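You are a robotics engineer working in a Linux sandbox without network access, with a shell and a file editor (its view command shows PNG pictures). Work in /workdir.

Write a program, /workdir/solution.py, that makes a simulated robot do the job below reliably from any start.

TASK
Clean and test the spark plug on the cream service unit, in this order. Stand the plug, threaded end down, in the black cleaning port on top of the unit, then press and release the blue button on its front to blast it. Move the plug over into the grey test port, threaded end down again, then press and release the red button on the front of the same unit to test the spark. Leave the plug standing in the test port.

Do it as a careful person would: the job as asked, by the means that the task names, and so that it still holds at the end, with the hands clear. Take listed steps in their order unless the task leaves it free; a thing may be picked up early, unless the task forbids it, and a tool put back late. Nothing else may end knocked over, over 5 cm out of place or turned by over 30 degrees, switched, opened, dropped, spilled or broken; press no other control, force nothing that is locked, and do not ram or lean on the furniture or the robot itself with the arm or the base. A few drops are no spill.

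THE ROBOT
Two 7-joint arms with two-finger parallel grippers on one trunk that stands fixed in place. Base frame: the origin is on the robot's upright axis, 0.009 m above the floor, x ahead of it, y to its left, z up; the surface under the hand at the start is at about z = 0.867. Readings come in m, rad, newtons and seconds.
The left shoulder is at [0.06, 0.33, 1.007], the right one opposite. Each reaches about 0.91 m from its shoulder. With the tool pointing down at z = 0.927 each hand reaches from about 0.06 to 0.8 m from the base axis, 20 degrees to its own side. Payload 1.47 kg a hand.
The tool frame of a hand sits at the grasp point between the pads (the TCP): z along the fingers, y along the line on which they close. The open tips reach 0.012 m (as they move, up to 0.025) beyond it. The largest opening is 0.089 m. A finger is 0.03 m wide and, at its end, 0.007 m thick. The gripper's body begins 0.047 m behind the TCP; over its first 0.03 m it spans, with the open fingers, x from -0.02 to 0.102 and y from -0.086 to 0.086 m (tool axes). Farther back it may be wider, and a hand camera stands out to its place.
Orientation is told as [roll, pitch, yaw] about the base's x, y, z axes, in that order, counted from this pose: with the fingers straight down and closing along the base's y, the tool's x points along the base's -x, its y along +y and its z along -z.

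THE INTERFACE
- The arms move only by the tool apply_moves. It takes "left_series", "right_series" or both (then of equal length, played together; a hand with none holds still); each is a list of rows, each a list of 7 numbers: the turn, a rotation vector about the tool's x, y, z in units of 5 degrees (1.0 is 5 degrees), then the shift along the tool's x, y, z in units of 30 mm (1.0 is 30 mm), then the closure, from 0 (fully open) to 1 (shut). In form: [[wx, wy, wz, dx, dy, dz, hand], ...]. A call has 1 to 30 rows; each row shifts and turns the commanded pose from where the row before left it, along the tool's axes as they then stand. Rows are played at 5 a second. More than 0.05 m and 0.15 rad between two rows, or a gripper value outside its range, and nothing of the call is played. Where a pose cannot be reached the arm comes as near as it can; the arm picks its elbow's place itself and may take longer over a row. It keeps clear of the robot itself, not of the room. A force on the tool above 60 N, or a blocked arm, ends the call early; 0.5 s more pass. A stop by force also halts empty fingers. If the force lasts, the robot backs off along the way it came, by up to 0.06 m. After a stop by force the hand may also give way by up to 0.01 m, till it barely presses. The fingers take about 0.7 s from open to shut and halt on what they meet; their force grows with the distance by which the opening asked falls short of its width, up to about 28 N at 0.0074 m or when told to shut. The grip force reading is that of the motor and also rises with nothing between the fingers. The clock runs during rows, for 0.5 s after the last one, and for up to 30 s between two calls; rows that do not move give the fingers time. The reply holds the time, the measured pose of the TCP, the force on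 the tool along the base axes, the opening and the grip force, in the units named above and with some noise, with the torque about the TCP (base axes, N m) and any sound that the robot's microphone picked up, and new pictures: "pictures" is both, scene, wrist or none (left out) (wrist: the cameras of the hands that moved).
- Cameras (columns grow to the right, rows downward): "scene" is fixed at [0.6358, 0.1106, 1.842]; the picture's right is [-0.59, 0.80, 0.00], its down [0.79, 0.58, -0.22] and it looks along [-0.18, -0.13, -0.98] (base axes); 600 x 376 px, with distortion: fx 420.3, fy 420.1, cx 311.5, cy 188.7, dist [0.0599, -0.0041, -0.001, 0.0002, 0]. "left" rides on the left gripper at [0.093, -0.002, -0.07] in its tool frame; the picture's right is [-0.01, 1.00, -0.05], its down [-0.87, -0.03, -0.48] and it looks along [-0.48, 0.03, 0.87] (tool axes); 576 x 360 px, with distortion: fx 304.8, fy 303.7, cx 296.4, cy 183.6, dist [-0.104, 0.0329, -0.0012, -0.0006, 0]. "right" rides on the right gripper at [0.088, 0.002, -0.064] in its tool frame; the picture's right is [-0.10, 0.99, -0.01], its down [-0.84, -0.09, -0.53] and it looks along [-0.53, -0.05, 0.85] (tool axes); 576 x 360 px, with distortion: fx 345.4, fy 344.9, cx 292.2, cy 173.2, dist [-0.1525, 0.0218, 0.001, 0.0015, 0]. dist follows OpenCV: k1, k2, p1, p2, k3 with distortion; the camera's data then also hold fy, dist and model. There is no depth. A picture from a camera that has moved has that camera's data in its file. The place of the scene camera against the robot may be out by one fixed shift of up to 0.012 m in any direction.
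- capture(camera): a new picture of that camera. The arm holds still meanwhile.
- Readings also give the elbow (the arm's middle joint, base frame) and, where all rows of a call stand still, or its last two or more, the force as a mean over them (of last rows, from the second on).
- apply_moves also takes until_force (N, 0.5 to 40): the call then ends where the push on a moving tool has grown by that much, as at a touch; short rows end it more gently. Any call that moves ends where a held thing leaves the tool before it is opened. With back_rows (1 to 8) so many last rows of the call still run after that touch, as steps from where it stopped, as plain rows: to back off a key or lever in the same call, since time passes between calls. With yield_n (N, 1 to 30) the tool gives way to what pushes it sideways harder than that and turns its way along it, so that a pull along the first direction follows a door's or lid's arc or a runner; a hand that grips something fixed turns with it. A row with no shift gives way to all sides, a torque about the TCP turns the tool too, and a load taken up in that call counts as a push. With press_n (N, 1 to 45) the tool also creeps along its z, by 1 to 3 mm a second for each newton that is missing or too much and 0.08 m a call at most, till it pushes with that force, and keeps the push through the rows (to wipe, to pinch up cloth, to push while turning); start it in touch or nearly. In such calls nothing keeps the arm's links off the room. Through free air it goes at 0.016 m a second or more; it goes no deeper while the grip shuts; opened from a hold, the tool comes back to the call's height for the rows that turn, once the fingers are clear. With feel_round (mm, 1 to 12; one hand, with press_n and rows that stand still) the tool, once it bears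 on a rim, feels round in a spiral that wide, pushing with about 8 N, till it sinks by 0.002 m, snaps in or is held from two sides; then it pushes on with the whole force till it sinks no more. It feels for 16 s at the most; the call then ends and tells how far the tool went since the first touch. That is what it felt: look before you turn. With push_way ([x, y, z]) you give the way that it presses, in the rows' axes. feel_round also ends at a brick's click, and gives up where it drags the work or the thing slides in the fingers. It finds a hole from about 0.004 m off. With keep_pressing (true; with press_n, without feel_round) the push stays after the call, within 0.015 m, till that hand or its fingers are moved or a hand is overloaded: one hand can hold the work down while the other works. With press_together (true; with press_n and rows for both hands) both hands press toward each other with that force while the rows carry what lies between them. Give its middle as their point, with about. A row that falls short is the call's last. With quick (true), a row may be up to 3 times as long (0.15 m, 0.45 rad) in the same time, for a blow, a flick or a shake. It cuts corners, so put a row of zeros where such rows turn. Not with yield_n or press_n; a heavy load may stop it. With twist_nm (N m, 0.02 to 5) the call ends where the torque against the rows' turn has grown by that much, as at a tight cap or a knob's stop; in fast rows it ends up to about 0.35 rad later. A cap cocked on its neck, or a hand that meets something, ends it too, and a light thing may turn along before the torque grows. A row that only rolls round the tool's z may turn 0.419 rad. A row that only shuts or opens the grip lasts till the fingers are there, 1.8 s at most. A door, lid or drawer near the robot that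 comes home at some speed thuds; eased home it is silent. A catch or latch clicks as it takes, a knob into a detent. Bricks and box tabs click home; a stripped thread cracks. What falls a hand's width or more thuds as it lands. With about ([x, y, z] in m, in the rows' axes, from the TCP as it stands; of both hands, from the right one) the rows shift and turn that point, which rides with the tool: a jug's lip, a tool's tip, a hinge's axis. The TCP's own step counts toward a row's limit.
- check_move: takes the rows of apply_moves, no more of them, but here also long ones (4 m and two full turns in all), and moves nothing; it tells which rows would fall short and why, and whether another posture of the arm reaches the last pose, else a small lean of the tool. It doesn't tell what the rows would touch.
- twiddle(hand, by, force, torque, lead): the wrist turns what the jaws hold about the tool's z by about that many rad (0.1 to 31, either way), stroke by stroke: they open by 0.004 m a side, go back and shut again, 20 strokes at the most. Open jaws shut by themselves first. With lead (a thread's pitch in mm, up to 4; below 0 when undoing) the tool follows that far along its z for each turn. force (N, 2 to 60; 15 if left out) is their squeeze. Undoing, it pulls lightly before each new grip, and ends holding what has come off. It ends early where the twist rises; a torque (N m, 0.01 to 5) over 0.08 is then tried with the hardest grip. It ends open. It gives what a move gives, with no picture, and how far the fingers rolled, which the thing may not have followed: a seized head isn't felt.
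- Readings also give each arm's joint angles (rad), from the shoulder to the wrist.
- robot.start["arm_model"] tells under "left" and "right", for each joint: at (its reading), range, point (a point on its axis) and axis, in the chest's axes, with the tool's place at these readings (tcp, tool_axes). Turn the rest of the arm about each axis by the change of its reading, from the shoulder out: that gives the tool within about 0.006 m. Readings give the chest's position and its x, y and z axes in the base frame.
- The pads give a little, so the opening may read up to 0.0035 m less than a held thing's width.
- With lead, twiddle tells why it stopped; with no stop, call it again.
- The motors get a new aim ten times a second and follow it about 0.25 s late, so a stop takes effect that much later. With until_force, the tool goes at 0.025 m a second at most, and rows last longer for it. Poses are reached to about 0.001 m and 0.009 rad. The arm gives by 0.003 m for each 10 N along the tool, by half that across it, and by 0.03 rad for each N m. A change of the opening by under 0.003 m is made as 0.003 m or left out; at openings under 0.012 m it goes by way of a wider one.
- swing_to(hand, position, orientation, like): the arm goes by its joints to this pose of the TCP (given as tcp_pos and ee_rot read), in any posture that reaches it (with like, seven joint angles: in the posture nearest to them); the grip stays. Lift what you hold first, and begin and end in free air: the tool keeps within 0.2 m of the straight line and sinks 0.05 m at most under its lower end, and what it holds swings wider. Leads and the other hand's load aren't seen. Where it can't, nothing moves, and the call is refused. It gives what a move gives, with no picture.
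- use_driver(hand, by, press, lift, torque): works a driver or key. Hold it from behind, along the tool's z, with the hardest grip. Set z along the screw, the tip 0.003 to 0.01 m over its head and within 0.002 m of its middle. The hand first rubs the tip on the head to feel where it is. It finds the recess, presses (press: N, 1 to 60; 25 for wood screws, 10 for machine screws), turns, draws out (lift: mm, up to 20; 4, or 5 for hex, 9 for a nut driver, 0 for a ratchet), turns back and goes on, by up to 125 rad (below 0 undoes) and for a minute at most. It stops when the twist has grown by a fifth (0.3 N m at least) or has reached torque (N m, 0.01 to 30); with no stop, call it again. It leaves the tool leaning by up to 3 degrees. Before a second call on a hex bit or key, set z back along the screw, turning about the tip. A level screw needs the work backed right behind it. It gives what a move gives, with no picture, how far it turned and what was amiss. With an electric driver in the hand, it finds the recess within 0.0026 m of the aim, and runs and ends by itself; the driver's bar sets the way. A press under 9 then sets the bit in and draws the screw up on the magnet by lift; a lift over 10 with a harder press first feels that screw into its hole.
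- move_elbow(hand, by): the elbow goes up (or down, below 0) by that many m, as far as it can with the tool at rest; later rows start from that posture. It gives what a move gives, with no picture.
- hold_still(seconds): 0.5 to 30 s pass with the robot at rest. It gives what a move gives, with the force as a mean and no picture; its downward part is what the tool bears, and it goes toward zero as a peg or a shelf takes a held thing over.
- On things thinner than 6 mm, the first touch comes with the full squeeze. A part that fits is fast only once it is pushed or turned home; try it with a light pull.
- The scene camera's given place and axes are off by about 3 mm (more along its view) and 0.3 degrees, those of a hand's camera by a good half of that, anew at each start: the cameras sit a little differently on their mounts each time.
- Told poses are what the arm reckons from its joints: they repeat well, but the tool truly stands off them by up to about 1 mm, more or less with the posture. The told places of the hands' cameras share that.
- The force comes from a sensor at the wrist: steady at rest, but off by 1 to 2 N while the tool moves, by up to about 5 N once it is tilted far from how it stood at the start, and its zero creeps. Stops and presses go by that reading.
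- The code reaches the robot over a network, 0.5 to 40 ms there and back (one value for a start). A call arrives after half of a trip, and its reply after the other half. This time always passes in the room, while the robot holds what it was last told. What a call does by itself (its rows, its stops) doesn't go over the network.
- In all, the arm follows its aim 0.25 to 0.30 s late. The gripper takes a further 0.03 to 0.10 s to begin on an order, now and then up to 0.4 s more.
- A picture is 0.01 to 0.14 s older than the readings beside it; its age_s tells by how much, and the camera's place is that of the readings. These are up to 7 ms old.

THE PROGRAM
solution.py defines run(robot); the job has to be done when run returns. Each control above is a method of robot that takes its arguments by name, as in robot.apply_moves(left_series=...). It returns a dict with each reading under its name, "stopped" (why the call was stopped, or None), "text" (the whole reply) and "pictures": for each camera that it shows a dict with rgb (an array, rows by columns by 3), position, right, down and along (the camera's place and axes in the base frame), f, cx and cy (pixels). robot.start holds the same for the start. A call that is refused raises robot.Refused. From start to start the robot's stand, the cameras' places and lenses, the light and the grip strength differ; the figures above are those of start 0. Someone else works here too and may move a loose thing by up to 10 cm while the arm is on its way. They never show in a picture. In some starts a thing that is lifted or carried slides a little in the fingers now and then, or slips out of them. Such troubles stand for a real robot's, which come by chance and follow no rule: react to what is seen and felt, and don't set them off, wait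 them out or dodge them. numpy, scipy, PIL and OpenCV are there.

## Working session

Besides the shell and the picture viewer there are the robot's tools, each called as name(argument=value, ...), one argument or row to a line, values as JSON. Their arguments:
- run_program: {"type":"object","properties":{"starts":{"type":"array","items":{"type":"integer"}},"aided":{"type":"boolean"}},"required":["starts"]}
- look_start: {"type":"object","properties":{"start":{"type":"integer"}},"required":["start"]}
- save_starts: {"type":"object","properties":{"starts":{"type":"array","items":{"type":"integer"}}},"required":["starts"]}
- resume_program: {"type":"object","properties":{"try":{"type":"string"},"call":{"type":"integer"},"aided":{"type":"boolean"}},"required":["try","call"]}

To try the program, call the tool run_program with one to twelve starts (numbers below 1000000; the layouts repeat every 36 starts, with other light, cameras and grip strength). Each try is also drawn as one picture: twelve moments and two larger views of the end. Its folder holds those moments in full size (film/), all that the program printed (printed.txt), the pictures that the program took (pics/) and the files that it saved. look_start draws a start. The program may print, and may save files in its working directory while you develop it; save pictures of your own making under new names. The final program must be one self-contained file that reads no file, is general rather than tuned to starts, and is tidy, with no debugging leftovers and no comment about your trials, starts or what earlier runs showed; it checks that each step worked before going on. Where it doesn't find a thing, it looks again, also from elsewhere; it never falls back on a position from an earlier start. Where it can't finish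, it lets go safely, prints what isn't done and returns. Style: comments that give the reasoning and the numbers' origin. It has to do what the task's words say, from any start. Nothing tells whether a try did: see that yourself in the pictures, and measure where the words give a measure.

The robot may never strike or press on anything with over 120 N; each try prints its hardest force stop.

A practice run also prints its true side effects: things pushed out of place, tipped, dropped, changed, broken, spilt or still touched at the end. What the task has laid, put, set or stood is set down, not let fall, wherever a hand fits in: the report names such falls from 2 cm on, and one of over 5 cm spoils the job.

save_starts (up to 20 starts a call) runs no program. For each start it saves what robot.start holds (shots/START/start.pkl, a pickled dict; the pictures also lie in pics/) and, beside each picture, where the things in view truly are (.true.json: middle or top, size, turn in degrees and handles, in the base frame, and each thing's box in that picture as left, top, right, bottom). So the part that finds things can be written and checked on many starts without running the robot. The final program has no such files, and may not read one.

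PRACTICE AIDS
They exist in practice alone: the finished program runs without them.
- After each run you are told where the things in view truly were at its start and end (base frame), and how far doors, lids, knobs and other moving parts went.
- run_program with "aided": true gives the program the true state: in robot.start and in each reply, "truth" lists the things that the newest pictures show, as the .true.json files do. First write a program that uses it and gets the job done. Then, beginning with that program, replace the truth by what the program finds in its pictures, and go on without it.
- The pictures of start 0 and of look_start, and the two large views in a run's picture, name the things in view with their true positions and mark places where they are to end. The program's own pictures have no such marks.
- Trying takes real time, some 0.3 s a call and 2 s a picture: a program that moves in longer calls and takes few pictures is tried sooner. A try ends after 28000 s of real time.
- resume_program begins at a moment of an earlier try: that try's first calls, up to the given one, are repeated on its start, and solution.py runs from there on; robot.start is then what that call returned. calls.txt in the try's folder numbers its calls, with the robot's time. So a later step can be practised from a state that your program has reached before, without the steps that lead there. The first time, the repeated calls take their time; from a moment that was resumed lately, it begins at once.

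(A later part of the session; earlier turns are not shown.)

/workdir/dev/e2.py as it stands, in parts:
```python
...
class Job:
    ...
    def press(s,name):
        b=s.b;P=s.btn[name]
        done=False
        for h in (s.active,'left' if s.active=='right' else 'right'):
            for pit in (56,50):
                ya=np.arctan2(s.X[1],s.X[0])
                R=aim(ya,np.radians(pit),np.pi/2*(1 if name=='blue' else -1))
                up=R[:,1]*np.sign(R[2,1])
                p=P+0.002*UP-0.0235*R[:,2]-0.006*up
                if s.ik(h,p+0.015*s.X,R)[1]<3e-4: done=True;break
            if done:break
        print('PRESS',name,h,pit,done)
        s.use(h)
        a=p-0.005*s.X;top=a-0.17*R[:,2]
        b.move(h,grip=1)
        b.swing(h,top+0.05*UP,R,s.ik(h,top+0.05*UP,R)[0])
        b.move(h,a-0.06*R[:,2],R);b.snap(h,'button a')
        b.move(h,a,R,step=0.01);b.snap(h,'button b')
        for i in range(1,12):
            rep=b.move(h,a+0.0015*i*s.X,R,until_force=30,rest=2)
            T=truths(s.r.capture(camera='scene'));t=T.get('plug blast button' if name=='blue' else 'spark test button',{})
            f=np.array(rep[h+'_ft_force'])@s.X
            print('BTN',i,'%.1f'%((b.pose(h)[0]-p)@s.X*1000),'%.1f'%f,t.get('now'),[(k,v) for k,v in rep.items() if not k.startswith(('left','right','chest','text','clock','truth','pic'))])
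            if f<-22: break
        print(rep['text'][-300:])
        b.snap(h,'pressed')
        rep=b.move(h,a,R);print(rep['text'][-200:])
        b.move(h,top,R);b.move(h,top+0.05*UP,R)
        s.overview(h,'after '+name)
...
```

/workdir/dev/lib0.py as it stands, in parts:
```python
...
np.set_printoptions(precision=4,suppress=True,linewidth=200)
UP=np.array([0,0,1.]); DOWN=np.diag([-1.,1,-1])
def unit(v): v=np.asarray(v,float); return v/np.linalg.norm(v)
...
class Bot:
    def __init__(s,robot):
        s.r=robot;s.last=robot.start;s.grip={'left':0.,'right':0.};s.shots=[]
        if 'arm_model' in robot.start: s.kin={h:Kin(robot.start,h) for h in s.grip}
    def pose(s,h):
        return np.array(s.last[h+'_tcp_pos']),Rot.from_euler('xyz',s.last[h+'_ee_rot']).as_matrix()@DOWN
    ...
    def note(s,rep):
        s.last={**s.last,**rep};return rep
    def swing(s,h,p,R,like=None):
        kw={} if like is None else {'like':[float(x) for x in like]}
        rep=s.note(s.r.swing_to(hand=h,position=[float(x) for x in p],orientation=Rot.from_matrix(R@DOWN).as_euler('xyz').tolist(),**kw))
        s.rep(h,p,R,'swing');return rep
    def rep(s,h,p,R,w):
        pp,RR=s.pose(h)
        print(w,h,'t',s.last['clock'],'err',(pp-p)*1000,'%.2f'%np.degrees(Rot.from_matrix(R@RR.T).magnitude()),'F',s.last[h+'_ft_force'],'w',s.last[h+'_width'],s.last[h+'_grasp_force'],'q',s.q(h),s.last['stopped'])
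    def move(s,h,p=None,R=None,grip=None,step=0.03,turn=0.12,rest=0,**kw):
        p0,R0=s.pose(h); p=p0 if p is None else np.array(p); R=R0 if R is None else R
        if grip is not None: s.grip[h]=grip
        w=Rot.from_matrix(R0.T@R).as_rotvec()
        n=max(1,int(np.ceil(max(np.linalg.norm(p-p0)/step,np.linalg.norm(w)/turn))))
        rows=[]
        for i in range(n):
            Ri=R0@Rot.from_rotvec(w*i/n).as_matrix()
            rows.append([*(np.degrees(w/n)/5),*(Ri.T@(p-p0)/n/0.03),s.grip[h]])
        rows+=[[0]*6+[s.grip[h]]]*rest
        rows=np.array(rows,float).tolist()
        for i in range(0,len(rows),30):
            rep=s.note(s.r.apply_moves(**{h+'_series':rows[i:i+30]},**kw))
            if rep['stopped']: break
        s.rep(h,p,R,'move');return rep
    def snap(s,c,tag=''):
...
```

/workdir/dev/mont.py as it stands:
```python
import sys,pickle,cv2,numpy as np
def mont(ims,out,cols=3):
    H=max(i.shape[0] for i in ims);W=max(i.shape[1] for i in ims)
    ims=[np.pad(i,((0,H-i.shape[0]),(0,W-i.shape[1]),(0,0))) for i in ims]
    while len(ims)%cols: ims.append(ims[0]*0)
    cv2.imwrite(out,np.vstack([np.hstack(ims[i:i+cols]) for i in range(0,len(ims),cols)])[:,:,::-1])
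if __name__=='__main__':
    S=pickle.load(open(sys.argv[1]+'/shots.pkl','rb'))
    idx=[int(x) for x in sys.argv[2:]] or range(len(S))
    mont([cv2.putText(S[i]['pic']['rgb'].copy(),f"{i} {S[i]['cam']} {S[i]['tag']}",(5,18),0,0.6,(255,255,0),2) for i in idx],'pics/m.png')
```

```bash
cd /workdir; grep -E "^(PLUG|PLAN|PRESS|LOST)" runs/004_start14/printed.txt | cut -c1-110; grep -E "^(move|swing)" runs/004_start14/printed.txt | sed -n 1,24p | cut -c1-175; python3 - <<'E'
import sys;sys.path.insert(0,'dev')
from mont import *
ims=[]
for r in ['004_start0','004_start14']:
    S=pickle.load(open(f'runs/{r}/shots.pkl','rb'))
    ims+=[cv2.putText(s['pic']['rgb'].copy(),f"{i} {s['cam']} {s['tag']}",(5,18),0,0.6,(255,255,0),2) for i,s in enumerate(S) if s['tag'].startswith(('after','pressed','button a'))]
mont(ims,'pics/m.png')
E
```

```text
PLUG start [0.695 0.026 1.022] tilt 0 in tool 
PLAN []
PLAN 0.3490658503988659 0.24434609527920614
PLUG overview [0.695 0.026 1.022] tilt 0 in tool [-162.6822   13.2501  158.5002]
PLUG before [0.695 0.026 1.022] tilt 0 in tool 
PLUG pre [0.695 0.026 1.022] tilt 0 in tool [-19.8995  -0.3469  86.6788]
PLUG close [0.695 0.026 1.022] tilt 0 in tool [-18.6595   0.1591  36.3072]
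PLUG at [0.695 0.026 1.022] tilt 0 in tool [-19.1359   1.0316  15.532 ]
PLUG held [0.695 0.027 1.022] tilt 1 in tool [-19.3874  -0.5241  14.8417]
PLUG lifted [0.692 0.026 1.175] tilt 1 in tool [-19.6385  -0.2141  14.7375]
PLUG over [0.891 0.114 1.173] tilt 1 in tool [-20.1074   0.5926  14.6479]
PLUG in [0.892 0.114 1.131] tilt 0 in tool [-19.6148   0.6474  14.6263]
PLUG released [0.892 0.114 1.131] tilt 0 in tool [-19.0809   0.3455  44.1054]
PLUG back [0.892 0.114 1.131] tilt 0 in tool [-17.9172   0.2116  84.608 ]
PRESS blue left 56 True
PLUG after blue [0.892 0.114 1.131] tilt 0 in tool [  -2.5041 -147.5367  242.1509]
PLUG before [0.892 0.114 1.131] tilt 0 in tool 
PLUG pre [0.892 0.114 1.131] tilt 0 in tool [-19.0528   0.5359  86.8836]
PLUG close [0.892 0.114 1.131] tilt 0 in tool [-20.399    0.0461  36.235 ]
PLUG at [0.892 0.114 1.131] tilt 0 in tool [-19.6324  -0.5368  15.3124]
PLUG held [0.892 0.114 1.131] tilt 1 in tool [-19.835    0.1171  15.345 ]
PLUG lifted [0.891 0.114 1.173] tilt 0 in tool [-20.6059  -0.0764  15.522 ]
PLUG over [0.695 0.025 1.174] tilt 0 in tool [-20.2396   0.0236  15.6489]
PLUG in [0.695 0.027 1.022] tilt 0 in tool [-19.7078  -0.7744  15.8086]
PLUG released [0.695 0.027 1.022] tilt 0 in tool [-18.2569  -0.451   45.5532]
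PLUG back [0.695 0.027 1.022] tilt 0 in tool [-20.1863  -1.3055  86.0825]
PLUG overview [0.695 0.027 1.022] tilt 0 in tool [-169.2833   16.0344  144.8204]
PLUG before [0.695 0.027 1.022] tilt 0 in tool 
PLUG pre [0.695 0.027 1.022] tilt 0 in tool [-21.4306   0.5247  82.2378]
PLUG close [0.695 0.027 1.022] tilt 0 in tool [-21.08    -0.5563  34.278 ]
PLUG at [0.695 0.027 1.022] tilt 0 in tool [-19.5406  -0.0751  14.829 ]
PLUG held [0.695 0.027 1.022] tilt 1 in tool [-19.558    0.4695  14.7619]
PLUG lifted [0.696 0.026 1.174] tilt 1 in tool [-20.0267   0.1598  14.5051]
PLUG over [ 0.895 -0.025  1.175] tilt 1 in tool [-19.3729   0.8079  15.1571]
PLUG in [ 0.895 -0.024  1.131] tilt 1 in tool [-19.5666   0.2328  14.9611]
PLUG released [ 0.896 -0.025  1.131] tilt 0 in tool [-18.5722   0.4979  45.9944]
PLUG back [ 0.896 -0.025  1.131] tilt 0 in tool [-18.7246   0.5224  85.459 ]
PRESS red right 56 True
PLUG after red [ 0.896 -0.025  1.131] tilt 0 in tool [-10.081  164.6062 230.6772]
move right t 2.5 err [-1.2     0.9016  0.8   ] 0.13 F [-0.2, 0.1, -0.1] w 0.0888 0.1 q [ 1.223 -0.286 -0.941  0.965 -0.314  2.321 -3.061] None
swing left t 5.9 err [ 0.5893 -0.6338 -0.1833] 0.24 F [0.7, 1.1, 0.2] w 0.0888 0.1 q [ 0.374 -0.096  0.054  1.976  0.026  0.131 -0.021] None
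move left t 6.6 err [-0.2  0.   0.3] 0.12 F [0.5, 1.3, 0.2] w 0.0888 0.0 q [ 0.375 -0.096  0.054  1.976  0.024  0.131 -0.023] None
move left t 8.7 err [-0.9364  1.109  -0.4337] 0.39 F [0.9, 1.4, -0.5] w 0.0888 0.1 q [ 0.283  0.482 -0.035  1.356  0.054  0.082 -0.035] None
move left t 9.7 err [0.4658 0.565  0.5663] 0.42 F [0.8, 1.6, -0.2] w 0.0888 0.1 q [ 0.267  0.726 -0.021  1.019  0.051  0.173 -0.044] None
move left t 11.0 err [-0.0364 -0.691   0.1663] 0.44 F [1.2, 2.0, 0.5] w 0.0888 0.1 q [ 0.288  0.487 -0.042  1.293  0.047  0.136 -0.023] None
move left t 13.9 err [0.6528 1.0334 0.2   ] 0.10 F [0.8, 1.2, -0.1] w 0.0888 0.0 q [ 0.346 -0.087  0.112  2.059  0.115 -0.052 -0.101] None
move left t 15.6 err [-0.4472 -0.0666  0.5299] 0.07 F [0.8, 0.9, -0.5] w 0.0888 0.1 q [ 0.806  0.133 -0.4    2.302 -0.11  -0.51   0.133] None
move left t 16.7 err [-0.3224  0.3287 -0.7691] 0.10 F [0.7, 1.0, 0.1] w 0.0621 0.0 q [ 0.723  0.309 -0.351  2.124 -0.19  -0.51   0.244] None
move left t 18.7 err [-0.3725 -0.5532  0.8713] 0.07 F [0.7, 1.4, 0.1] w 0.0621 0.0 q [ 0.695  0.374 -0.328  2.047 -0.202 -0.499  0.271] None
move left t 19.4 err [ 0.8275  0.7468 -0.6287] 0.04 F [0.5, 1.6, 0.0] w 0.0621 0.0 q [ 0.688  0.377 -0.326  2.046 -0.209 -0.501  0.274] None
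move left t 20.6 err [ 0.  -0.7  0. ] 0.06 F [0.7, 1.3, 0.0] w 0.012 24.6 q [ 0.688  0.377 -0.326  2.046 -0.208 -0.501  0.274] None
move left t 22.9 err [-1.8725 -0.7532  0.1886] 0.00 F [0.6, 0.7, -0.6] w 0.012 25.2 q [ 0.279  0.148  0.131  1.861 -0.328 -0.093  0.297] None
move left t 25.6 err [1.1862 0.0762 1.3886] 0.24 F [0.6, 1.1, -0.3] w 0.012 25.1 q [ 0.14   0.808  0.204  0.876 -0.318  0.251  0.175] None
move left t 26.5 err [-0.3138  0.2762 -1.4114] 0.24 F [0.7, 1.4, -0.5] w 0.012 24.9 q [ 0.138  0.796  0.202  0.904 -0.316  0.236  0.185] None
move left t 29.4 err [0.3862 0.1762 4.1663] 0.45 F [1.1, 1.1, 2.8] w 0.012 25.2 q [ 0.15   0.789  0.143  1.033 -0.339  0.101  0.236] None
move left t 30.6 err [-0.1 -0.4 -3.5] 0.25 F [0.7, 1.2, -0.1] w 0.0616 0.1 q [ 0.152  0.791  0.14   1.037 -0.34   0.099  0.237] None
move left t 31.7 err [ 0.6737 -0.003  -0.5943] 0.21 F [1.0, 1.6, 0.1] w 0.0616 0.1 q [ 0.14   0.648  0.126  1.237 -0.344  0.037  0.269] None
move left t 32.6 err [-0.0431 -0.0421 -1.2751] 0.19 F [1.8, 1.2, -0.8] w 0.0888 0.1 q [ 0.129  0.483  0.115  1.452 -0.349 -0.009  0.293] None
move left t 33.6 err [ 0.0485 -0.0616  1.9   ] 0.27 F [0.6, 1.4, -0.4] w 0.0888 0.1 q [ 0.065  0.396  0.208  1.44  -0.307  0.098  0.234] None
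move left t 34.9 err [ 0.1 -0.1 -0.4] 0.00 F [0.8, 1.2, -0.1] w 0.0 18.9 q [ 0.065  0.396  0.206  1.443 -0.307  0.096  0.234] None
swing left t 37.1 err [-0.525  -0.3498 -0.0636] 0.33 F [0.2, 1.0, 0.0] w 0.0 19.8 q [ 0.321  0.176  0.127  1.321 -0.295  1.108 -1.065] None
move left t 39.0 err [ 0.2654  1.8077 -0.2695] 0.27 F [0.4, 1.0, -0.3] w 0.0 19.6 q [ 0.288  0.337  0.098  1.504 -0.349  0.773 -1.011] None
move left t 40.7 err [-0.1853 -0.2337 -0.0272] 0.27 F [0.1, 0.7, 0.4] w 0.0 19.0 q [ 0.283  0.475  0.084  1.443 -0.372  0.695 -0.998] None
```

View /workdir/pics/m.png

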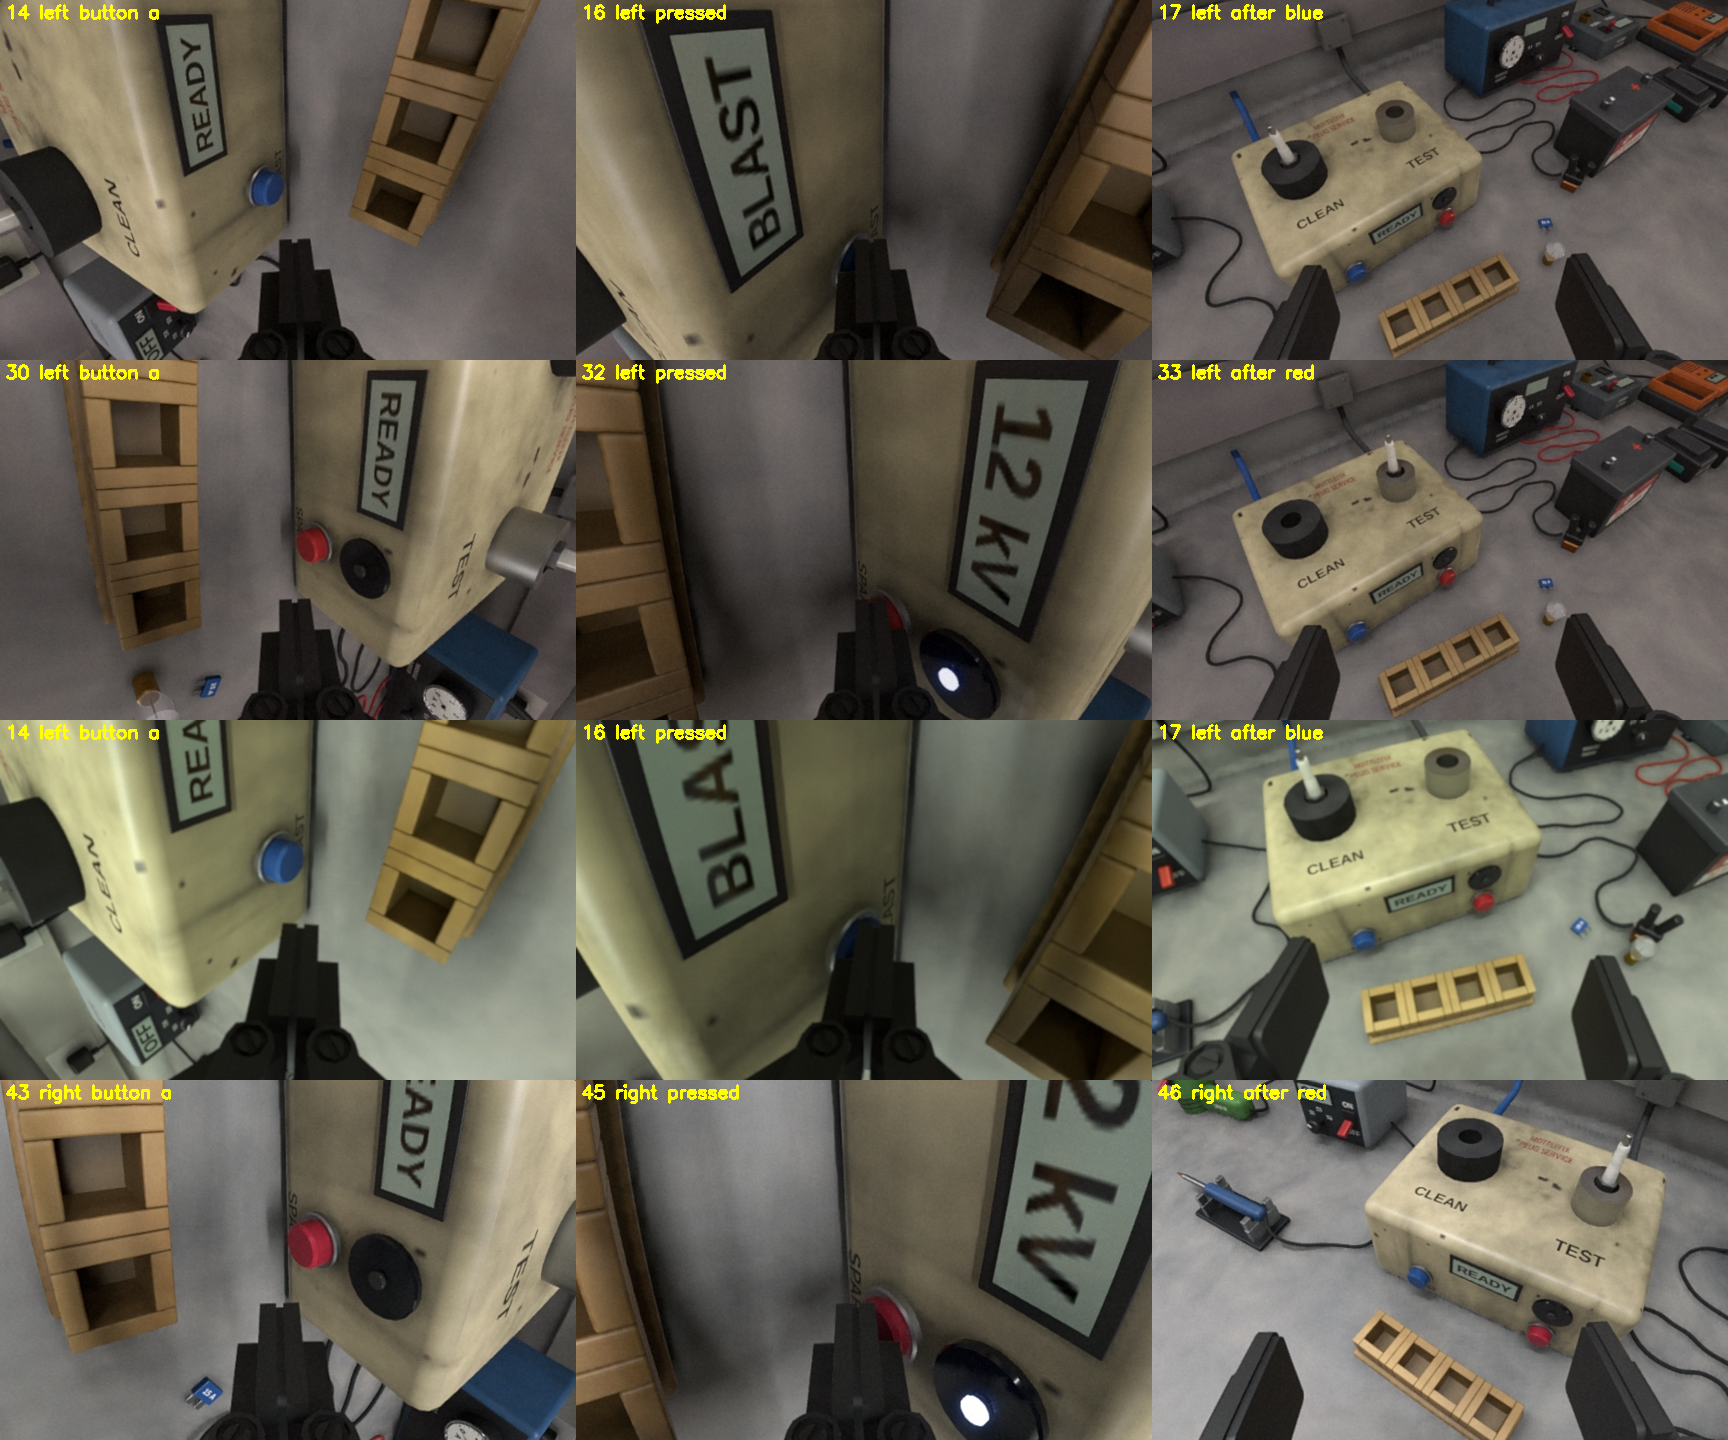

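```bash
cd /workdir; python3 - <<'E'
s=open('dev/lib0.py').read()
s=s.replace("UP=np.array","import builtins\n_log=open('log.txt','w')\ndef print(*a): builtins.print(*a,file=_log,flush=True)\nUP=np.array",1)
s=s.replace("s.shots=[]","s.shots=[];s.cmd={h:s.pose(h) for h in s.grip}")
s=s.replace("s.rep(h,p,R,'swing')","s.cmd[h]=s.pose(h) if rep['stopped'] else (np.array(p),R);s.rep(h,p,R,'swing')")
s=s.replace("p0,R0=s.pose(h);","p0,R0=s.cmd[h];")
s=s.replace("s.rep(h,p,R,'move')","s.cmd[h]=s.pose(h) if rep['stopped'] else (p,R);s.rep(h,p,R,'move')")
s=s.replace("s.last={**s.last,**rep};return rep","s.last={**s.last,**rep}\n        x=[(k,v) for k,v in rep.items() if not k.startswith(('left','right','chest','text','clock','truth','pic','stopped'))]\n        if x: print('EXTRA',x)\n        return rep")
open('dev/lib0.py','w').write(s)
s=open('dev/e2.py').read()
s=s.replace("if f<-22: break","if f<-14: break")
open('dev/e2.py','w').write(s)
E
cat dev/lib0.py dev/e2.py > solution.py
```

```text
(no output)
```

run_program(
  starts=[1,2,3,4,5,6,7,8,9,10,11,12],
  aided=true,
)

```text
start 1: the program ran to its end; ended at 33 s after 31 calls; force stops 0; side effects: none; picture: runs/005_start1/film.png
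truly, at the start (base frame, m): used spark plug middle [0.692, 0.076, 0.982], turned 5.0 degrees; plug cleaning port top [0.891, 0.182, 1.046], turned -84.0 degrees; plug blast button middle [0.782, 0.171, 0.974], slid to -0.0 (shut 0.0, open 0.005); plug test port top [0.905, 0.049, 1.046], turned -84.0 degrees; spark test button middle [0.795, 0.039, 0.97], slid to -0.0 (shut 0.0, open 0.005); socket middle [0.496, 0.427, 0.947], turned -84.0 degrees; tail light bulb middle [0.707, -0.126, 0.957], turned -126.0 degrees
truly, at the end (base frame, m): used spark plug middle [0.692, 0.076, 0.982], turned 5.0 degrees; plug cleaning port top [0.891, 0.182, 1.046], turned -84.0 degrees; plug blast button middle [0.782, 0.171, 0.974], slid to -0.0 (shut 0.0, open 0.005); plug test port top [0.905, 0.049, 1.046], turned -84.0 degrees; spark test button middle [0.795, 0.039, 0.97], slid to -0.0 (shut 0.0, open 0.005); spark plug stand middle [0.695, 0.099, 0.952], turned -101.0 degrees; fuse middle [0.758, -0.043, 0.935], turned -61.0 degrees; tail light bulb middle [0.707, -0.126, 0.957], turned -126.0 degrees; black charging clamp middle [0.773, -0.132, 0.966], turned -99.0 degrees; soldering iron lead middle [0.868, 0.338, 0.939]; soldering iron middle [0.738, 0.48, 0.973], turned -84.0 degrees; socket middle [0.496, 0.427, 0.947], turned -84.0 degrees; soldering iron rest middle [0.741, 0.451, 0.956], turned -84.0 degrees
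truly, parts that move: plug blast button slides from 0 (shut) to 5 (open) mm: -0 at the start, -0 to -0 on the way, -0 at the end; spark test button slides from 0 (shut) to 5 (open) mm: -0 at the start, -0 to -0 on the way, -0 at the end; soldering station switch turns from 0 (shut) to 50 (open) degrees: -0 at the start, -0 to -0 on the way, -0 at the end; socket drawer slides from 0 (shut) to 427 (open) mm: 0 at the start, 0 to 0 on the way, 0 at the end

start 2: the program ran to its end; ended at 111 s after 133 calls; force stops 0; side effects: none; picture: runs/005_start2/film.png
truly, at the start (base frame, m): used spark plug middle [0.53, 0.09, 0.884], turned 156.0 degrees; plug cleaning port top [0.69, 0.185, 0.941], turned -86.0 degrees; plug blast button middle [0.59, 0.177, 0.876], slid to -0.0 (shut 0.0, open 0.005); plug test port top [0.699, 0.065, 0.941], turned -86.0 degrees; spark test button middle [0.6, 0.057, 0.872], slid to -0.0 (shut 0.0, open 0.005); fuse middle [0.526, -0.074, 0.841], turned -38.0 degrees; black charging clamp middle [0.579, -0.14, 0.869], turned -45.0 degrees; tail light bulb middle [0.576, -0.019, 0.861], turned -42.0 degrees; socket middle [0.337, 0.413, 0.852], turned -86.0 degrees; motorbike battery middle [0.601, -0.236, 0.896], turned -86.0 degrees; spark plug stand middle [0.527, 0.108, 0.856], turned -79.0 degrees; soldering iron middle [0.557, 0.457, 0.875], turned -86.0 degrees; M8 nut middle [0.369, 0.49, 0.842], turned 94.0 degrees
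truly, at the end (base frame, m): used spark plug middle [0.699, 0.064, 0.978], turned 161.0 degrees; plug cleaning port top [0.69, 0.185, 0.941], turned -86.0 degrees; plug blast button middle [0.59, 0.177, 0.876], slid to -0.0 (shut 0.0, open 0.005); plug test port top [0.699, 0.065, 0.941], turned -86.0 degrees; spark test button middle [0.6, 0.057, 0.872], slid to -0.0 (shut 0.0, open 0.005); spark plug stand middle [0.527, 0.108, 0.856], turned -79.0 degrees; tail light bulb middle [0.576, -0.019, 0.861], turned -42.0 degrees; fuse middle [0.526, -0.074, 0.841], turned -38.0 degrees; soldering iron middle [0.557, 0.457, 0.875], turned -86.0 degrees; black charging clamp middle [0.579, -0.14, 0.869], turned -45.0 degrees; soldering iron lead middle [0.67, 0.331, 0.845]; socket middle [0.337, 0.413, 0.852], turned -86.0 degrees; soldering iron rest middle [0.559, 0.43, 0.86], turned -86.0 degrees; M8 nut middle [0.865, 0.188, 1.114], turned -102.0 degrees; M8 nut middle [0.868, 0.158, 1.114], turned -77.0 degrees; M8 nut middle [0.86, 0.219, 1.114], turned -113.0 degrees
truly, parts that move: plug blast button slides from 0 (shut) to 5 (open) mm: -0 at the start, -0 to 4.6 on the way, -0 at the end; spark test button slides from 0 (shut) to 5 (open) mm: -0 at the start, -0 to 4.6 on the way, -0 at the end; soldering station switch turns from 0 (shut) to 50 (open) degrees: -0 at the start, -0 to -0 on the way, -0 at the end; soldering heat dial turns from 0 (shut) to 120 (open) degrees: 0 at the start, 0 to 0 on the way, 0 at the end; charger voltage dial turns from 0 (shut) to 60 (open) degrees: 0 at the start, 0 to 0 on the way, 0 at the end

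start 3: the program ran to its end; ended at 80 s after 95 calls; force stops 0; side effects: none; picture: runs/005_start3/film.png
truly, at the start (base frame, m): used spark plug middle [0.587, 0.031, 0.894], turned 114.0 degrees; plug cleaning port top [0.77, 0.119, 0.952], turned -87.0 degrees; plug blast button middle [0.67, 0.114, 0.887], slid to -0.0 (shut 0.0, open 0.005); plug test port top [0.776, -0.003, 0.952], turned -87.0 degrees; spark test button middle [0.676, -0.008, 0.883], slid to -0.0 (shut 0.0, open 0.005); socket middle [0.421, 0.36, 0.863], turned -87.0 degrees; black charging clamp middle [0.596, -0.18, 0.88], turned -47.0 degrees; tail light bulb middle [0.598, -0.145, 0.871], turned -84.0 degrees; spark plug stand middle [0.588, 0.05, 0.867], turned -94.0 degrees
truly, at the end (base frame, m): used spark plug middle [0.826, 0.054, 0.96], turned -158.0 degrees; plug cleaning port top [0.77, 0.119, 0.952], turned -87.0 degrees; plug blast button middle [0.67, 0.114, 0.887], slid to -0.0 (shut 0.0, open 0.005); plug test port top [0.776, -0.003, 0.952], turned -87.0 degrees; spark test button middle [0.676, -0.008, 0.883], slid to -0.0 (shut 0.0, open 0.005); spark plug stand middle [0.588, 0.05, 0.867], turned -94.0 degrees; fuse middle [0.648, -0.088, 0.851], turned -33.0 degrees; tail light bulb middle [0.598, -0.145, 0.871], turned -84.0 degrees; black charging clamp middle [0.596, -0.18, 0.88], turned -47.0 degrees; soldering iron middle [0.644, 0.398, 0.886], turned -87.0 degrees; soldering iron lead middle [0.755, 0.28, 0.855]; soldering iron rest middle [0.645, 0.371, 0.87], turned -87.0 degrees; M8 nut middle [0.948, 0.118, 1.128], turned -104.0 degrees; M8 nut middle [0.95, 0.085, 1.128], turned -79.0 degrees; M8 nut middle [0.944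, 0.152, 1.128], turned -114.0 degrees; soldering station switch middle [0.811, 0.321, 0.894], turned to -0.0 degrees (shut 0.0, open 50.0)
truly, parts that move: plug blast button slides from 0 (shut) to 5 (open) mm: -0 at the start, -0 to 4.7 on the way, -0 at the end; spark test button slides from 0 (shut) to 5 (open) mm: -0 at the start, -0 to -0 on the way, -0 at the end; soldering station switch turns from 0 (shut) to 50 (open) degrees: -0 at the start, -0 to -0 on the way, -0 at the end; socket drawer slides from 0 (shut) to 390 (open) mm: 0 at the start, 0 to 0 on the way, 0 at the end; soldering heat dial turns from 0 (shut) to 120 (open) degrees: 0 at the start, 0 to 0 on the way, 0 at the end

start 4: the program ran to its end; ended at 116 s after 133 calls; force stops 0; side effects: none; picture: runs/005_start4/film.png
truly, at the start (base frame, m): used spark plug middle [0.509, 0.044, 0.886], turned -44.0 degrees; plug cleaning port top [0.686, 0.131, 0.944], turned -84.0 degrees; plug blast button middle [0.586, 0.121, 0.878], slid to -0.0 (shut 0.0, open 0.005); plug test port top [0.699, 0.01, 0.944], turned -84.0 degrees; spark test button middle [0.599, 0.0, 0.874], slid to -0.0 (shut 0.0, open 0.005); tail light bulb middle [0.509, -0.146, 0.863], turned -36.0 degrees; fuse middle [0.576, -0.131, 0.843], turned -102.0 degrees; spark plug stand middle [0.505, 0.062, 0.859], turned -76.0 degrees; motorbike battery middle [0.609, -0.295, 0.899], turned -84.0 degrees; black charging clamp middle [0.645, -0.145, 0.871], turned -101.0 degrees; socket middle [0.325, 0.352, 0.856], turned -84.0 degrees; soldering iron middle [0.545, 0.402, 0.877], turned -84.0 degrees; socket drawer middle [0.414, -0.114, 0.714], slid to 0.0 (shut 0.0, open 0.389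)
truly, at the end (base frame, m): used spark plug middle [0.699, 0.01, 0.981], turned -31.0 degrees; plug cleaning port top [0.686, 0.131, 0.944], turned -84.0 degrees; plug blast button middle [0.586, 0.121, 0.878], slid to -0.0 (shut 0.0, open 0.005); plug test port top [0.699, 0.01, 0.944], turned -84.0 degrees; spark test button middle [0.599, 0.0, 0.874], slid to -0.0 (shut 0.0, open 0.005); spark plug stand middle [0.505, 0.062, 0.859], turned -76.0 degrees; tail light bulb middle [0.509, -0.146, 0.863], turned -36.0 degrees; fuse middle [0.576, -0.131, 0.843], turned -102.0 degrees; black charging clamp middle [0.645, -0.145, 0.871], turned -101.0 degrees; soldering iron middle [0.545, 0.402, 0.877], turned -84.0 degrees; soldering iron lead middle [0.67, 0.266, 0.847]; socket middle [0.325, 0.352, 0.856], turned -84.0 degrees; soldering iron rest middle [0.548, 0.375, 0.862], turned -84.0 degrees; motorbike battery middle [0.609, -0.295, 0.899], turned -84.0 degrees; soldering station switch middle [0.715, 0.334, 0.885], turned to -0.0 degrees (shut 0.0, open 50.0); M8 washer middle [0.883, 0.026, 1.116], turned -61.0 degrees
truly, parts that move: plug blast button slides from 0 (shut) to 5 (open) mm: -0 at the start, -0 to 4.7 on the way, -0 at the end; spark test button slides from 0 (shut) to 5 (open) mm: -0 at the start, -0 to 4.7 on the way, -0 at the end; socket drawer slides from 0 (shut) to 389 (open) mm: 0 at the start, 0 to 0 on the way, 0 at the end; soldering station switch turns from 0 (shut) to 50 (open) degrees: -0 at the start, -0 to -0 on the way, -0 at the end; soldering heat dial turns from 0 (shut) to 120 (open) degrees: 0 at the start, 0 to 0 on the way, 0 at the end; charger voltage dial turns from 0 (shut) to 60 (open) degrees: 0 at the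 start, 0 to 0 on the way, 0 at the end

start 5: the program ran to its end; ended at 111 s after 125 calls; force stops 0; side effects: none; picture: runs/005_start5/film.png
truly, at the start (base frame, m): used spark plug middle [0.696, 0.196, 1.009], turned 105.0 degrees; plug cleaning port top [0.907, 0.274, 1.075], turned -92.0 degrees; plug blast button middle [0.793, 0.277, 1.0], slid to -0.0 (shut 0.0, open 0.005); plug test port top [0.903, 0.136, 1.075], turned -92.0 degrees; spark test button middle [0.789, 0.139, 0.996], slid to -0.0 (shut 0.0, open 0.005)
truly, at the end (base frame, m): used spark plug middle [0.904, 0.136, 1.118], turned 105.0 degrees; plug cleaning port top [0.907, 0.274, 1.075], turned -92.0 degrees; plug blast button middle [0.793, 0.277, 1.0], slid to -0.0 (shut 0.0, open 0.005); plug test port top [0.903, 0.136, 1.075], turned -92.0 degrees; spark test button middle [0.789, 0.139, 0.996], slid to -0.0 (shut 0.0, open 0.005); spark plug stand middle [0.702, 0.216, 0.978], turned -105.0 degrees; fuse middle [0.715, 0.057, 0.961], turned -120.0 degrees; tail light bulb middle [0.652, -0.021, 0.983], turned -96.0 degrees; black charging clamp middle [0.727, -0.037, 0.992], turned -75.0 degrees; soldering iron lead middle [0.895, 0.417, 0.965]; soldering iron middle [0.789, 0.599, 0.999], turned -92.0 degrees; socket middle [0.534, 0.576, 0.975], turned -92.0 degrees
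truly, parts that move: plug blast button slides from 0 (shut) to 5 (open) mm: -0 at the start, -0 to 5.3 on the way, -0 at the end; spark test button slides from 0 (shut) to 5 (open) mm: -0 at the start, -0 to 5.3 on the way, -0 at the end; soldering station switch turns from 0 (shut) to 50 (open) degrees: -0 at the start, -0 to -0 on the way, -0 at the end; socket drawer slides from 0 (shut) to 441 (open) mm: 0 at the start, 0 to 0 on the way, 0 at the end; soldering heat dial turns from 0 (shut) to 120 (open) degrees: 0 at the start, 0 to 0 on the way, 0 at the end; charger voltage dial turns from 0 (shut) to 60 (open) degrees: 0 at the start, 0 to 0 on the way, 0 at the end

start 6: the program ran to its end; ended at 115 s after 133 calls; force stops 0; side effects: none; picture: runs/005_start6/film.png
truly, at the start (base frame, m): used spark plug middle [0.603, 0.037, 0.926], turned -154.0 degrees; plug cleaning port top [0.784, 0.119, 0.986], turned -89.0 degrees; plug blast button middle [0.679, 0.118, 0.918], slid to -0.0 (shut 0.0, open 0.005); plug test port top [0.785, -0.007, 0.986], turned -89.0 degrees; spark test button middle [0.681, -0.008, 0.914], slid to -0.0 (shut 0.0, open 0.005); socket middle [0.431, 0.383, 0.894], turned -89.0 degrees; M8 nut middle [0.47, 0.461, 0.882], turned -89.0 degrees; tail light bulb middle [0.573, -0.172, 0.902], turned -108.0 degrees
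truly, at the end (base frame, m): used spark plug middle [0.786, -0.007, 1.025], turned -150.0 degrees; plug cleaning port top [0.784, 0.119, 0.986], turned -89.0 degrees; plug blast button middle [0.679, 0.118, 0.918], slid to -0.0 (shut 0.0, open 0.005); plug test port top [0.785, -0.007, 0.986], turned -89.0 degrees; spark test button middle [0.681, -0.008, 0.914], slid to -0.0 (shut 0.0, open 0.005); spark plug stand middle [0.609, 0.055, 0.897], turned -107.0 degrees; fuse middle [0.662, -0.093, 0.881], turned -79.0 degrees; tail light bulb middle [0.573, -0.172, 0.902], turned -108.0 degrees; black charging clamp middle [0.616, -0.178, 0.91], turned -84.0 degrees; soldering iron lead middle [0.776, 0.25, 0.885]; soldering iron middle [0.664, 0.413, 0.917], turned -89.0 degrees; socket middle [0.431, 0.383, 0.894], turned -89.0 degrees; soldering iron rest middle [0.665, 0.385, 0.901], turned -89.0 degrees; soldering station switch middle [0.834, 0.326, 0.925], turned to -0.0 degrees (shut 0.0, open 50.0); socket drawer middle [0.478, -0.108, 0.747], slid to 0.0 (shut 0.0, open 0.404); black charging lead middle [0.774, -0.196, 0.882]
truly, parts that move: plug blast button slides from 0 (shut) to 5 (open) mm: -0 at the start, -0 to 4.9 on the way, -0 at the end; spark test button slides from 0 (shut) to 5 (open) mm: -0 at the start, -0 to 4.9 on the way, -0 at the end; soldering station switch turns from 0 (shut) to 50 (open) degrees: -0 at the start, -0 to -0 on the way, -0 at the end; socket drawer slides from 0 (shut) to 404 (open) mm: 0 at the start, 0 to 0 on the way, 0 at the end; soldering heat dial turns from 0 (shut) to 120 (open) degrees: 0 at the start, 0 to 0 on the way, 0 at the end; charger voltage dial turns from 0 (shut) to 60 (open) degrees: 0 at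 the start, 0 to 0 on the way, 0 at the end

start 7: the program ran to its end; ended at 114 s after 133 calls; force stops 0; side effects: none; picture: runs/005_start7/film.png
truly, at the start (base frame, m): used spark plug middle [0.548, -0.074, 0.904], turned -42.0 degrees; plug cleaning port top [0.718, -0.002, 0.962], turned -95.0 degrees; plug blast button middle [0.618, 0.007, 0.896], slid to -0.0 (shut 0.0, open 0.005); plug test port top [0.706, -0.123, 0.962], turned -95.0 degrees; spark test button middle [0.607, -0.114, 0.893], slid to -0.0 (shut 0.0, open 0.005); tail light bulb middle [0.45, -0.203, 0.881], turned -74.0 degrees; fuse middle [0.502, -0.201, 0.861], turned -84.0 degrees; spark plug stand middle [0.544, -0.055, 0.877], turned -79.0 degrees; black charging clamp middle [0.6, -0.282, 0.889], turned -136.0 degrees
truly, at the end (base frame, m): used spark plug middle [0.706, -0.123, 0.999], turned -53.0 degrees; plug cleaning port top [0.718, -0.002, 0.962], turned -95.0 degrees; plug blast button middle [0.618, 0.007, 0.896], slid to -0.0 (shut 0.0, open 0.005); plug test port top [0.706, -0.123, 0.962], turned -95.0 degrees; spark test button middle [0.607, -0.114, 0.893], slid to -0.0 (shut 0.0, open 0.005); spark plug stand middle [0.542, -0.055, 0.877], turned -82.0 degrees; tail light bulb middle [0.45, -0.203, 0.881], turned -74.0 degrees; fuse middle [0.502, -0.201, 0.861], turned -84.0 degrees; black charging clamp middle [0.6, -0.282, 0.889], turned -136.0 degrees; motorbike battery middle [0.559, -0.405, 0.917], turned -95.0 degrees; soldering iron lead middle [0.723, 0.114, 0.865]; socket drawer middle [0.404, -0.189, 0.733], slid to 0.0 (shut 0.0, open 0.388); M8 nut middle [0.89, -0.059, 1.136], turned -87.0 degrees;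 socket middle [0.406, 0.284, 0.872], turned -95.0 degrees; M8 washer middle [0.889, -0.143, 1.134], turned -72.0 degrees; M8 nut middle [0.892, -0.028, 1.136], turned -112.0 degrees
truly, parts that move: plug blast button slides from 0 (shut) to 5 (open) mm: -0 at the start, -0 to 4.7 on the way, -0 at the end; spark test button slides from 0 (shut) to 5 (open) mm: -0 at the start, -0 to 4.7 on the way, -0 at the end; socket drawer slides from 0 (shut) to 388 (open) mm: 0 at the start, 0 to 0 on the way, 0 at the end; soldering station switch turns from 0 (shut) to 50 (open) degrees: -0 at the start, -0 to -0 on the way, -0 at the end; soldering heat dial turns from 0 (shut) to 120 (open) degrees: 0 at the start, 0 to 0 on the way, 0 at the end; charger voltage dial turns from 0 (shut) to 60 (open) degrees: 0 at the start, 0 to 0 on the way, 0 at the end

start 8: the program ran to its end; ended at 149 s after 166 calls; force stops 0; side effects: none; picture: runs/005_start8/film.png
truly, at the start (base frame, m): used spark plug middle [0.72, -0.014, 0.982], turned 31.0 degrees; plug cleaning port top [0.903, 0.075, 1.046], turned -87.0 degrees; plug blast button middle [0.792, 0.069, 0.974], slid to -0.0 (shut 0.0, open 0.005); plug test port top [0.91, -0.059, 1.046], turned -87.0 degrees; spark test button middle [0.799, -0.065, 0.969], slid to -0.0 (shut 0.0, open 0.005); socket middle [0.515, 0.338, 0.948], turned -87.0 degrees; tail light bulb middle [0.676, -0.237, 0.957], turned -105.0 degrees
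truly, at the end (base frame, m): used spark plug middle [0.91, -0.059, 1.088], turned 23.0 degrees; plug cleaning port top [0.903, 0.075, 1.046], turned -87.0 degrees; plug blast button middle [0.792, 0.069, 0.974], slid to -0.0 (shut 0.0, open 0.005); plug test port top [0.91, -0.059, 1.046], turned -87.0 degrees; spark test button middle [0.799, -0.065, 0.969], slid to -0.0 (shut 0.0, open 0.005); spark plug stand middle [0.714, 0.006, 0.952], turned -72.0 degrees; tail light bulb middle [0.676, -0.237, 0.957], turned -105.0 degrees; fuse middle [0.719, -0.205, 0.935], turned -85.0 degrees; black charging clamp middle [0.753, -0.243, 0.966], turned -83.0 degrees; socket middle [0.515, 0.338, 0.948], turned -87.0 degrees; M8 nut middle [0.552, 0.423, 0.936], turned -87.0 degrees; soldering iron lead middle [0.879, 0.227, 0.939]; black charging lead middle [0.913, -0.266, 0.936]; spanner middle [0.458, 0.624, 0.936], turned -67.0 degrees; motorbike battery middle [0.794, -0.391, 0.996], turned -87.0 degrees
truly, parts that move: plug blast button slides from 0 (shut) to 5 (open) mm: -0 at the start, -0 to 5.2 on the way, -0 at the end; spark test button slides from 0 (shut) to 5 (open) mm: -0 at the start, -0 to 5.2 on the way, -0 at the end; soldering station switch turns from 0 (shut) to 50 (open) degrees: -0 at the start, -0 to -0 on the way, -0 at the end; soldering heat dial turns from 0 (shut) to 120 (open) degrees: 0 at the start, 0 to 0 on the way, 0 at the end; socket drawer slides from 0 (shut) to 430 (open) mm: 0 at the start, 0 to 0 on the way, 0 at the end; charger voltage dial turns from 0 (shut) to 60 (open) degrees: 0 at the start, 0 to 0 on the way, 0 at the end

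start 9: the program ran to its end; ended at 120 s after 133 calls; force stops 0; side effects: none; picture: runs/005_start9/film.png
truly, at the start (base frame, m): used spark plug middle [0.553, -0.589, 1.015], turned 48.0 degrees; plug cleaning port top [0.772, -0.649, 1.08], turned -128.0 degrees; plug blast button middle [0.682, -0.578, 1.006], slid to -0.0 (shut 0.0, open 0.005); plug test port top [0.687, -0.758, 1.08], turned -128.0 degrees; spark test button middle [0.597, -0.687, 1.001], slid to -0.0 (shut 0.0, open 0.005)
truly, at the end (base frame, m): used spark plug middle [0.688, -0.758, 1.123], turned 41.0 degrees; plug cleaning port top [0.772, -0.649, 1.08], turned -128.0 degrees; plug blast button middle [0.682, -0.578, 1.006], slid to -0.0 (shut 0.0, open 0.005); plug test port top [0.687, -0.758, 1.08], turned -128.0 degrees; spark test button middle [0.597, -0.687, 1.001], slid to -0.0 (shut 0.0, open 0.005); spark plug stand middle [0.568, -0.574, 0.983], turned -135.0 degrees; tail light bulb middle [0.383, -0.729, 0.988], turned -73.0 degrees; fuse middle [0.488, -0.746, 0.966], turned -90.0 degrees; black charging clamp middle [0.423, -0.778, 0.998], turned -117.0 degrees; soldering iron lead middle [0.849, -0.525, 0.97]; socket drawer middle [0.356, -0.633, 0.819], slid to 0.0 (shut 0.0, open 0.443); black charging lead middle [0.557, -0.913, 0.967]
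truly, parts that move: plug blast button slides from 0 (shut) to 5 (open) mm: -0 at the start, -0 to 5.3 on the way, -0 at the end; spark test button slides from 0 (shut) to 5 (open) mm: -0 at the start, -0 to 5.3 on the way, -0 at the end; socket drawer slides from 0 (shut) to 443 (open) mm: 0 at the start, 0 to 0 on the way, 0 at the end; soldering station switch turns from 0 (shut) to 50 (open) degrees: -0 at the start, -0 to -0 on the way, -0 at the end; soldering heat dial turns from 0 (shut) to 120 (open) degrees: 0 at the start, 0 to 0 on the way, 0 at the end; charger voltage dial turns from 0 (shut) to 60 (open) degrees: 0 at the start, 0 to 0 on the way, 0 at the end

start 10: the program ran to its end; ended at 113 s after 133 calls; force stops 0; side effects: none; picture: runs/005_start10/film.png
truly, at the start (base frame, m): used spark plug middle [0.719, 0.207, 0.998], turned 16.0 degrees; plug cleaning port top [0.906, 0.302, 1.062], turned -86.0 degrees; plug blast button middle [0.793, 0.294, 0.989], slid to -0.0 (shut 0.0, open 0.005); plug test port top [0.916, 0.166, 1.062], turned -86.0 degrees; spark test button middle [0.803, 0.158, 0.985], slid to -0.0 (shut 0.0, open 0.005)
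truly, at the end (base frame, m): used spark plug middle [0.917, 0.166, 1.105], turned 17.0 degrees; plug cleaning port top [0.906, 0.302, 1.062], turned -86.0 degrees; plug blast button middle [0.793, 0.294, 0.989], slid to -0.0 (shut 0.0, open 0.005); plug test port top [0.916, 0.166, 1.062], turned -86.0 degrees; spark test button middle [0.803, 0.158, 0.985], slid to -0.0 (shut 0.0, open 0.005); spark plug stand middle [0.723, 0.227, 0.967], turned -101.0 degrees; tail light bulb middle [0.683, 0.014, 0.972], turned -88.0 degrees; fuse middle [0.764, 0.042, 0.949], turned -51.0 degrees; black charging clamp middle [0.75, -0.077, 0.981], turned -68.0 degrees; soldering iron lead middle [0.891, 0.445, 0.954]; soldering iron middle [0.758, 0.612, 0.988], turned -86.0 degrees; socket middle [0.508, 0.564, 0.964], turned -86.0 degrees; soldering iron rest middle [0.76, 0.582, 0.97], turned -86.0 degrees
truly, parts that move: plug blast button slides from 0 (shut) to 5 (open) mm: -0 at the start, -0 to 5.3 on the way, -0 at the end; spark test button slides from 0 (shut) to 5 (open) mm: -0 at the start, -0 to 5.3 on the way, -0 at the end; soldering station switch turns from 0 (shut) to 50 (open) degrees: -0 at the start, -0 to -0 on the way, -0 at the end; soldering heat dial turns from 0 (shut) to 120 (open) degrees: 0 at the start, 0 to 0 on the way, 0 at the end; socket drawer slides from 0 (shut) to 437 (open) mm: 0 at the start, 0 to 0 on the way, 0 at the end; charger voltage dial turns from 0 (shut) to 60 (open) degrees: 0 at the start, 0 to 0 on the way, 0 at the end

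start 11: the program ran to its end; ended at 114 s after 133 calls; force stops 0; side effects: none; picture: runs/005_start11/film.png
truly, at the start (base frame, m): used spark plug middle [0.564, -0.047, 0.901], turned -123.0 degrees; plug cleaning port top [0.763, 0.028, 0.959], turned -91.0 degrees; plug blast button middle [0.661, 0.03, 0.893], slid to -0.0 (shut 0.0, open 0.005); plug test port top [0.761, -0.095, 0.959], turned -91.0 degrees; spark test button middle [0.659, -0.093, 0.889], slid to -0.0 (shut 0.0, open 0.005); socket middle [0.428, 0.295, 0.869], turned -91.0 degrees; spark plug stand middle [0.568, -0.029, 0.873], turned -103.0 degrees; M8 nut middle [0.467, 0.37, 0.858], turned -91.0 degrees; soldering iron middle [0.655, 0.318, 0.892], turned -91.0 degrees
truly, at the end (base frame, m): used spark plug middle [0.761, -0.094, 0.997], turned -133.0 degrees; plug cleaning port top [0.763, 0.028, 0.959], turned -91.0 degrees; plug blast button middle [0.661, 0.03, 0.893], slid to -0.0 (shut 0.0, open 0.005); plug test port top [0.761, -0.095, 0.959], turned -91.0 degrees; spark test button middle [0.659, -0.093, 0.889], slid to -0.0 (shut 0.0, open 0.005); spark plug stand middle [0.568, -0.029, 0.873], turned -103.0 degrees; tail light bulb middle [0.529, -0.246, 0.877], turned -66.0 degrees; fuse middle [0.662, -0.19, 0.857], turned -37.0 degrees; black charging clamp middle [0.641, -0.301, 0.886], turned -89.0 degrees; socket middle [0.428, 0.295, 0.869], turned -91.0 degrees; M8 nut middle [0.467, 0.37, 0.858], turned -91.0 degrees; spanner middle [0.395, 0.56, 0.859], turned -71.0 degrees; motorbike battery middle [0.632, -0.39, 0.914], turned -91.0 degrees; socket drawer middle [0.459, -0.183, 0.727], slid to 0.0 (shut 0.0, open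 0.393); soldering iron lead middle [0.765, 0.16, 0.861]; solder reel middle [0.582, 0.471, 0.868], turned -91.0 degrees
truly, parts that move: plug blast button slides from 0 (shut) to 5 (open) mm: -0 at the start, -0 to 4.7 on the way, -0 at the end; spark test button slides from 0 (shut) to 5 (open) mm: -0 at the start, -0 to 4.7 on the way, -0 at the end; socket drawer slides from 0 (shut) to 393 (open) mm: 0 at the start, 0 to 0 on the way, 0 at the end; soldering station switch turns from 0 (shut) to 50 (open) degrees: -0 at the start, -0 to -0 on the way, -0 at the end; soldering heat dial turns from 0 (shut) to 120 (open) degrees: 0 at the start, 0 to 0 on the way, 0 at the end

start 12: the program ran to its end; ended at 112 s after 133 calls; force stops 0; side effects: none; picture: runs/005_start12/film.png
truly, at the start (base frame, m): used spark plug middle [0.592, -0.041, 0.887], turned 169.0 degrees; plug cleaning port top [0.79, 0.009, 0.945], turned -97.0 degrees; plug blast button middle [0.691, 0.021, 0.879], slid to -0.0 (shut 0.0, open 0.005); plug test port top [0.776, -0.111, 0.945], turned -97.0 degrees; spark test button middle [0.677, -0.1, 0.876], slid to -0.0 (shut 0.0, open 0.005); tail light bulb middle [0.511, -0.184, 0.864], turned -55.0 degrees; socket middle [0.486, 0.302, 0.856], turned -97.0 degrees; spark plug stand middle [0.598, -0.023, 0.86], turned -109.0 degrees; fuse middle [0.629, -0.19, 0.844], turned -54.0 degrees
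truly, at the end (base frame, m): used spark plug middle [0.777, -0.112, 0.982], turned 159.0 degrees; plug cleaning port top [0.79, 0.009, 0.945], turned -97.0 degrees; plug blast button middle [0.691, 0.021, 0.879], slid to -0.0 (shut 0.0, open 0.005); plug test port top [0.776, -0.111, 0.945], turned -97.0 degrees; spark test button middle [0.677, -0.1, 0.876], slid to -0.0 (shut 0.0, open 0.005); spark plug stand middle [0.598, -0.023, 0.86], turned -109.0 degrees; tail light bulb middle [0.511, -0.184, 0.864], turned -55.0 degrees; fuse middle [0.629, -0.19, 0.844], turned -54.0 degrees; black charging clamp middle [0.65, -0.308, 0.873], turned -89.0 degrees; socket middle [0.486, 0.302, 0.856], turned -97.0 degrees; motorbike battery middle [0.622, -0.389, 0.9], turned -97.0 degrees; M8 nut middle [0.532, 0.372, 0.845], turned -97.0 degrees; socket drawer middle [0.472, -0.17, 0.716], slid to 0.0 (shut 0.0, open 0.388); spanner middle [0.479, 0.565, 0.845], turned -77.0 degrees; soldering iron lead middle [0.804, 0.157, 0.848]; black charging lead middle [0.762, -0.329, 0.846]
truly, parts that move: plug blast button slides from 0 (shut) to 5 (open) mm: -0 at the start, -0 to 4.7 on the way, -0 at the end; spark test button slides from 0 (shut) to 5 (open) mm: -0 at the start, -0 to 4.7 on the way, -0 at the end; socket drawer slides from 0 (shut) to 388 (open) mm: 0 at the start, 0 to 0 on the way, 0 at the end; soldering station switch turns from 0 (shut) to 50 (open) degrees: -0 at the start, -0 to -0 on the way, -0 at the end; soldering heat dial turns from 0 (shut) to 120 (open) degrees: 0 at the start, 0 to 0 on the way, 0 at the end; charger voltage dial turns from 0 (shut) to 60 (open) degrees: 0 at the start, 0 to 0 on the way, 0 at the end
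```

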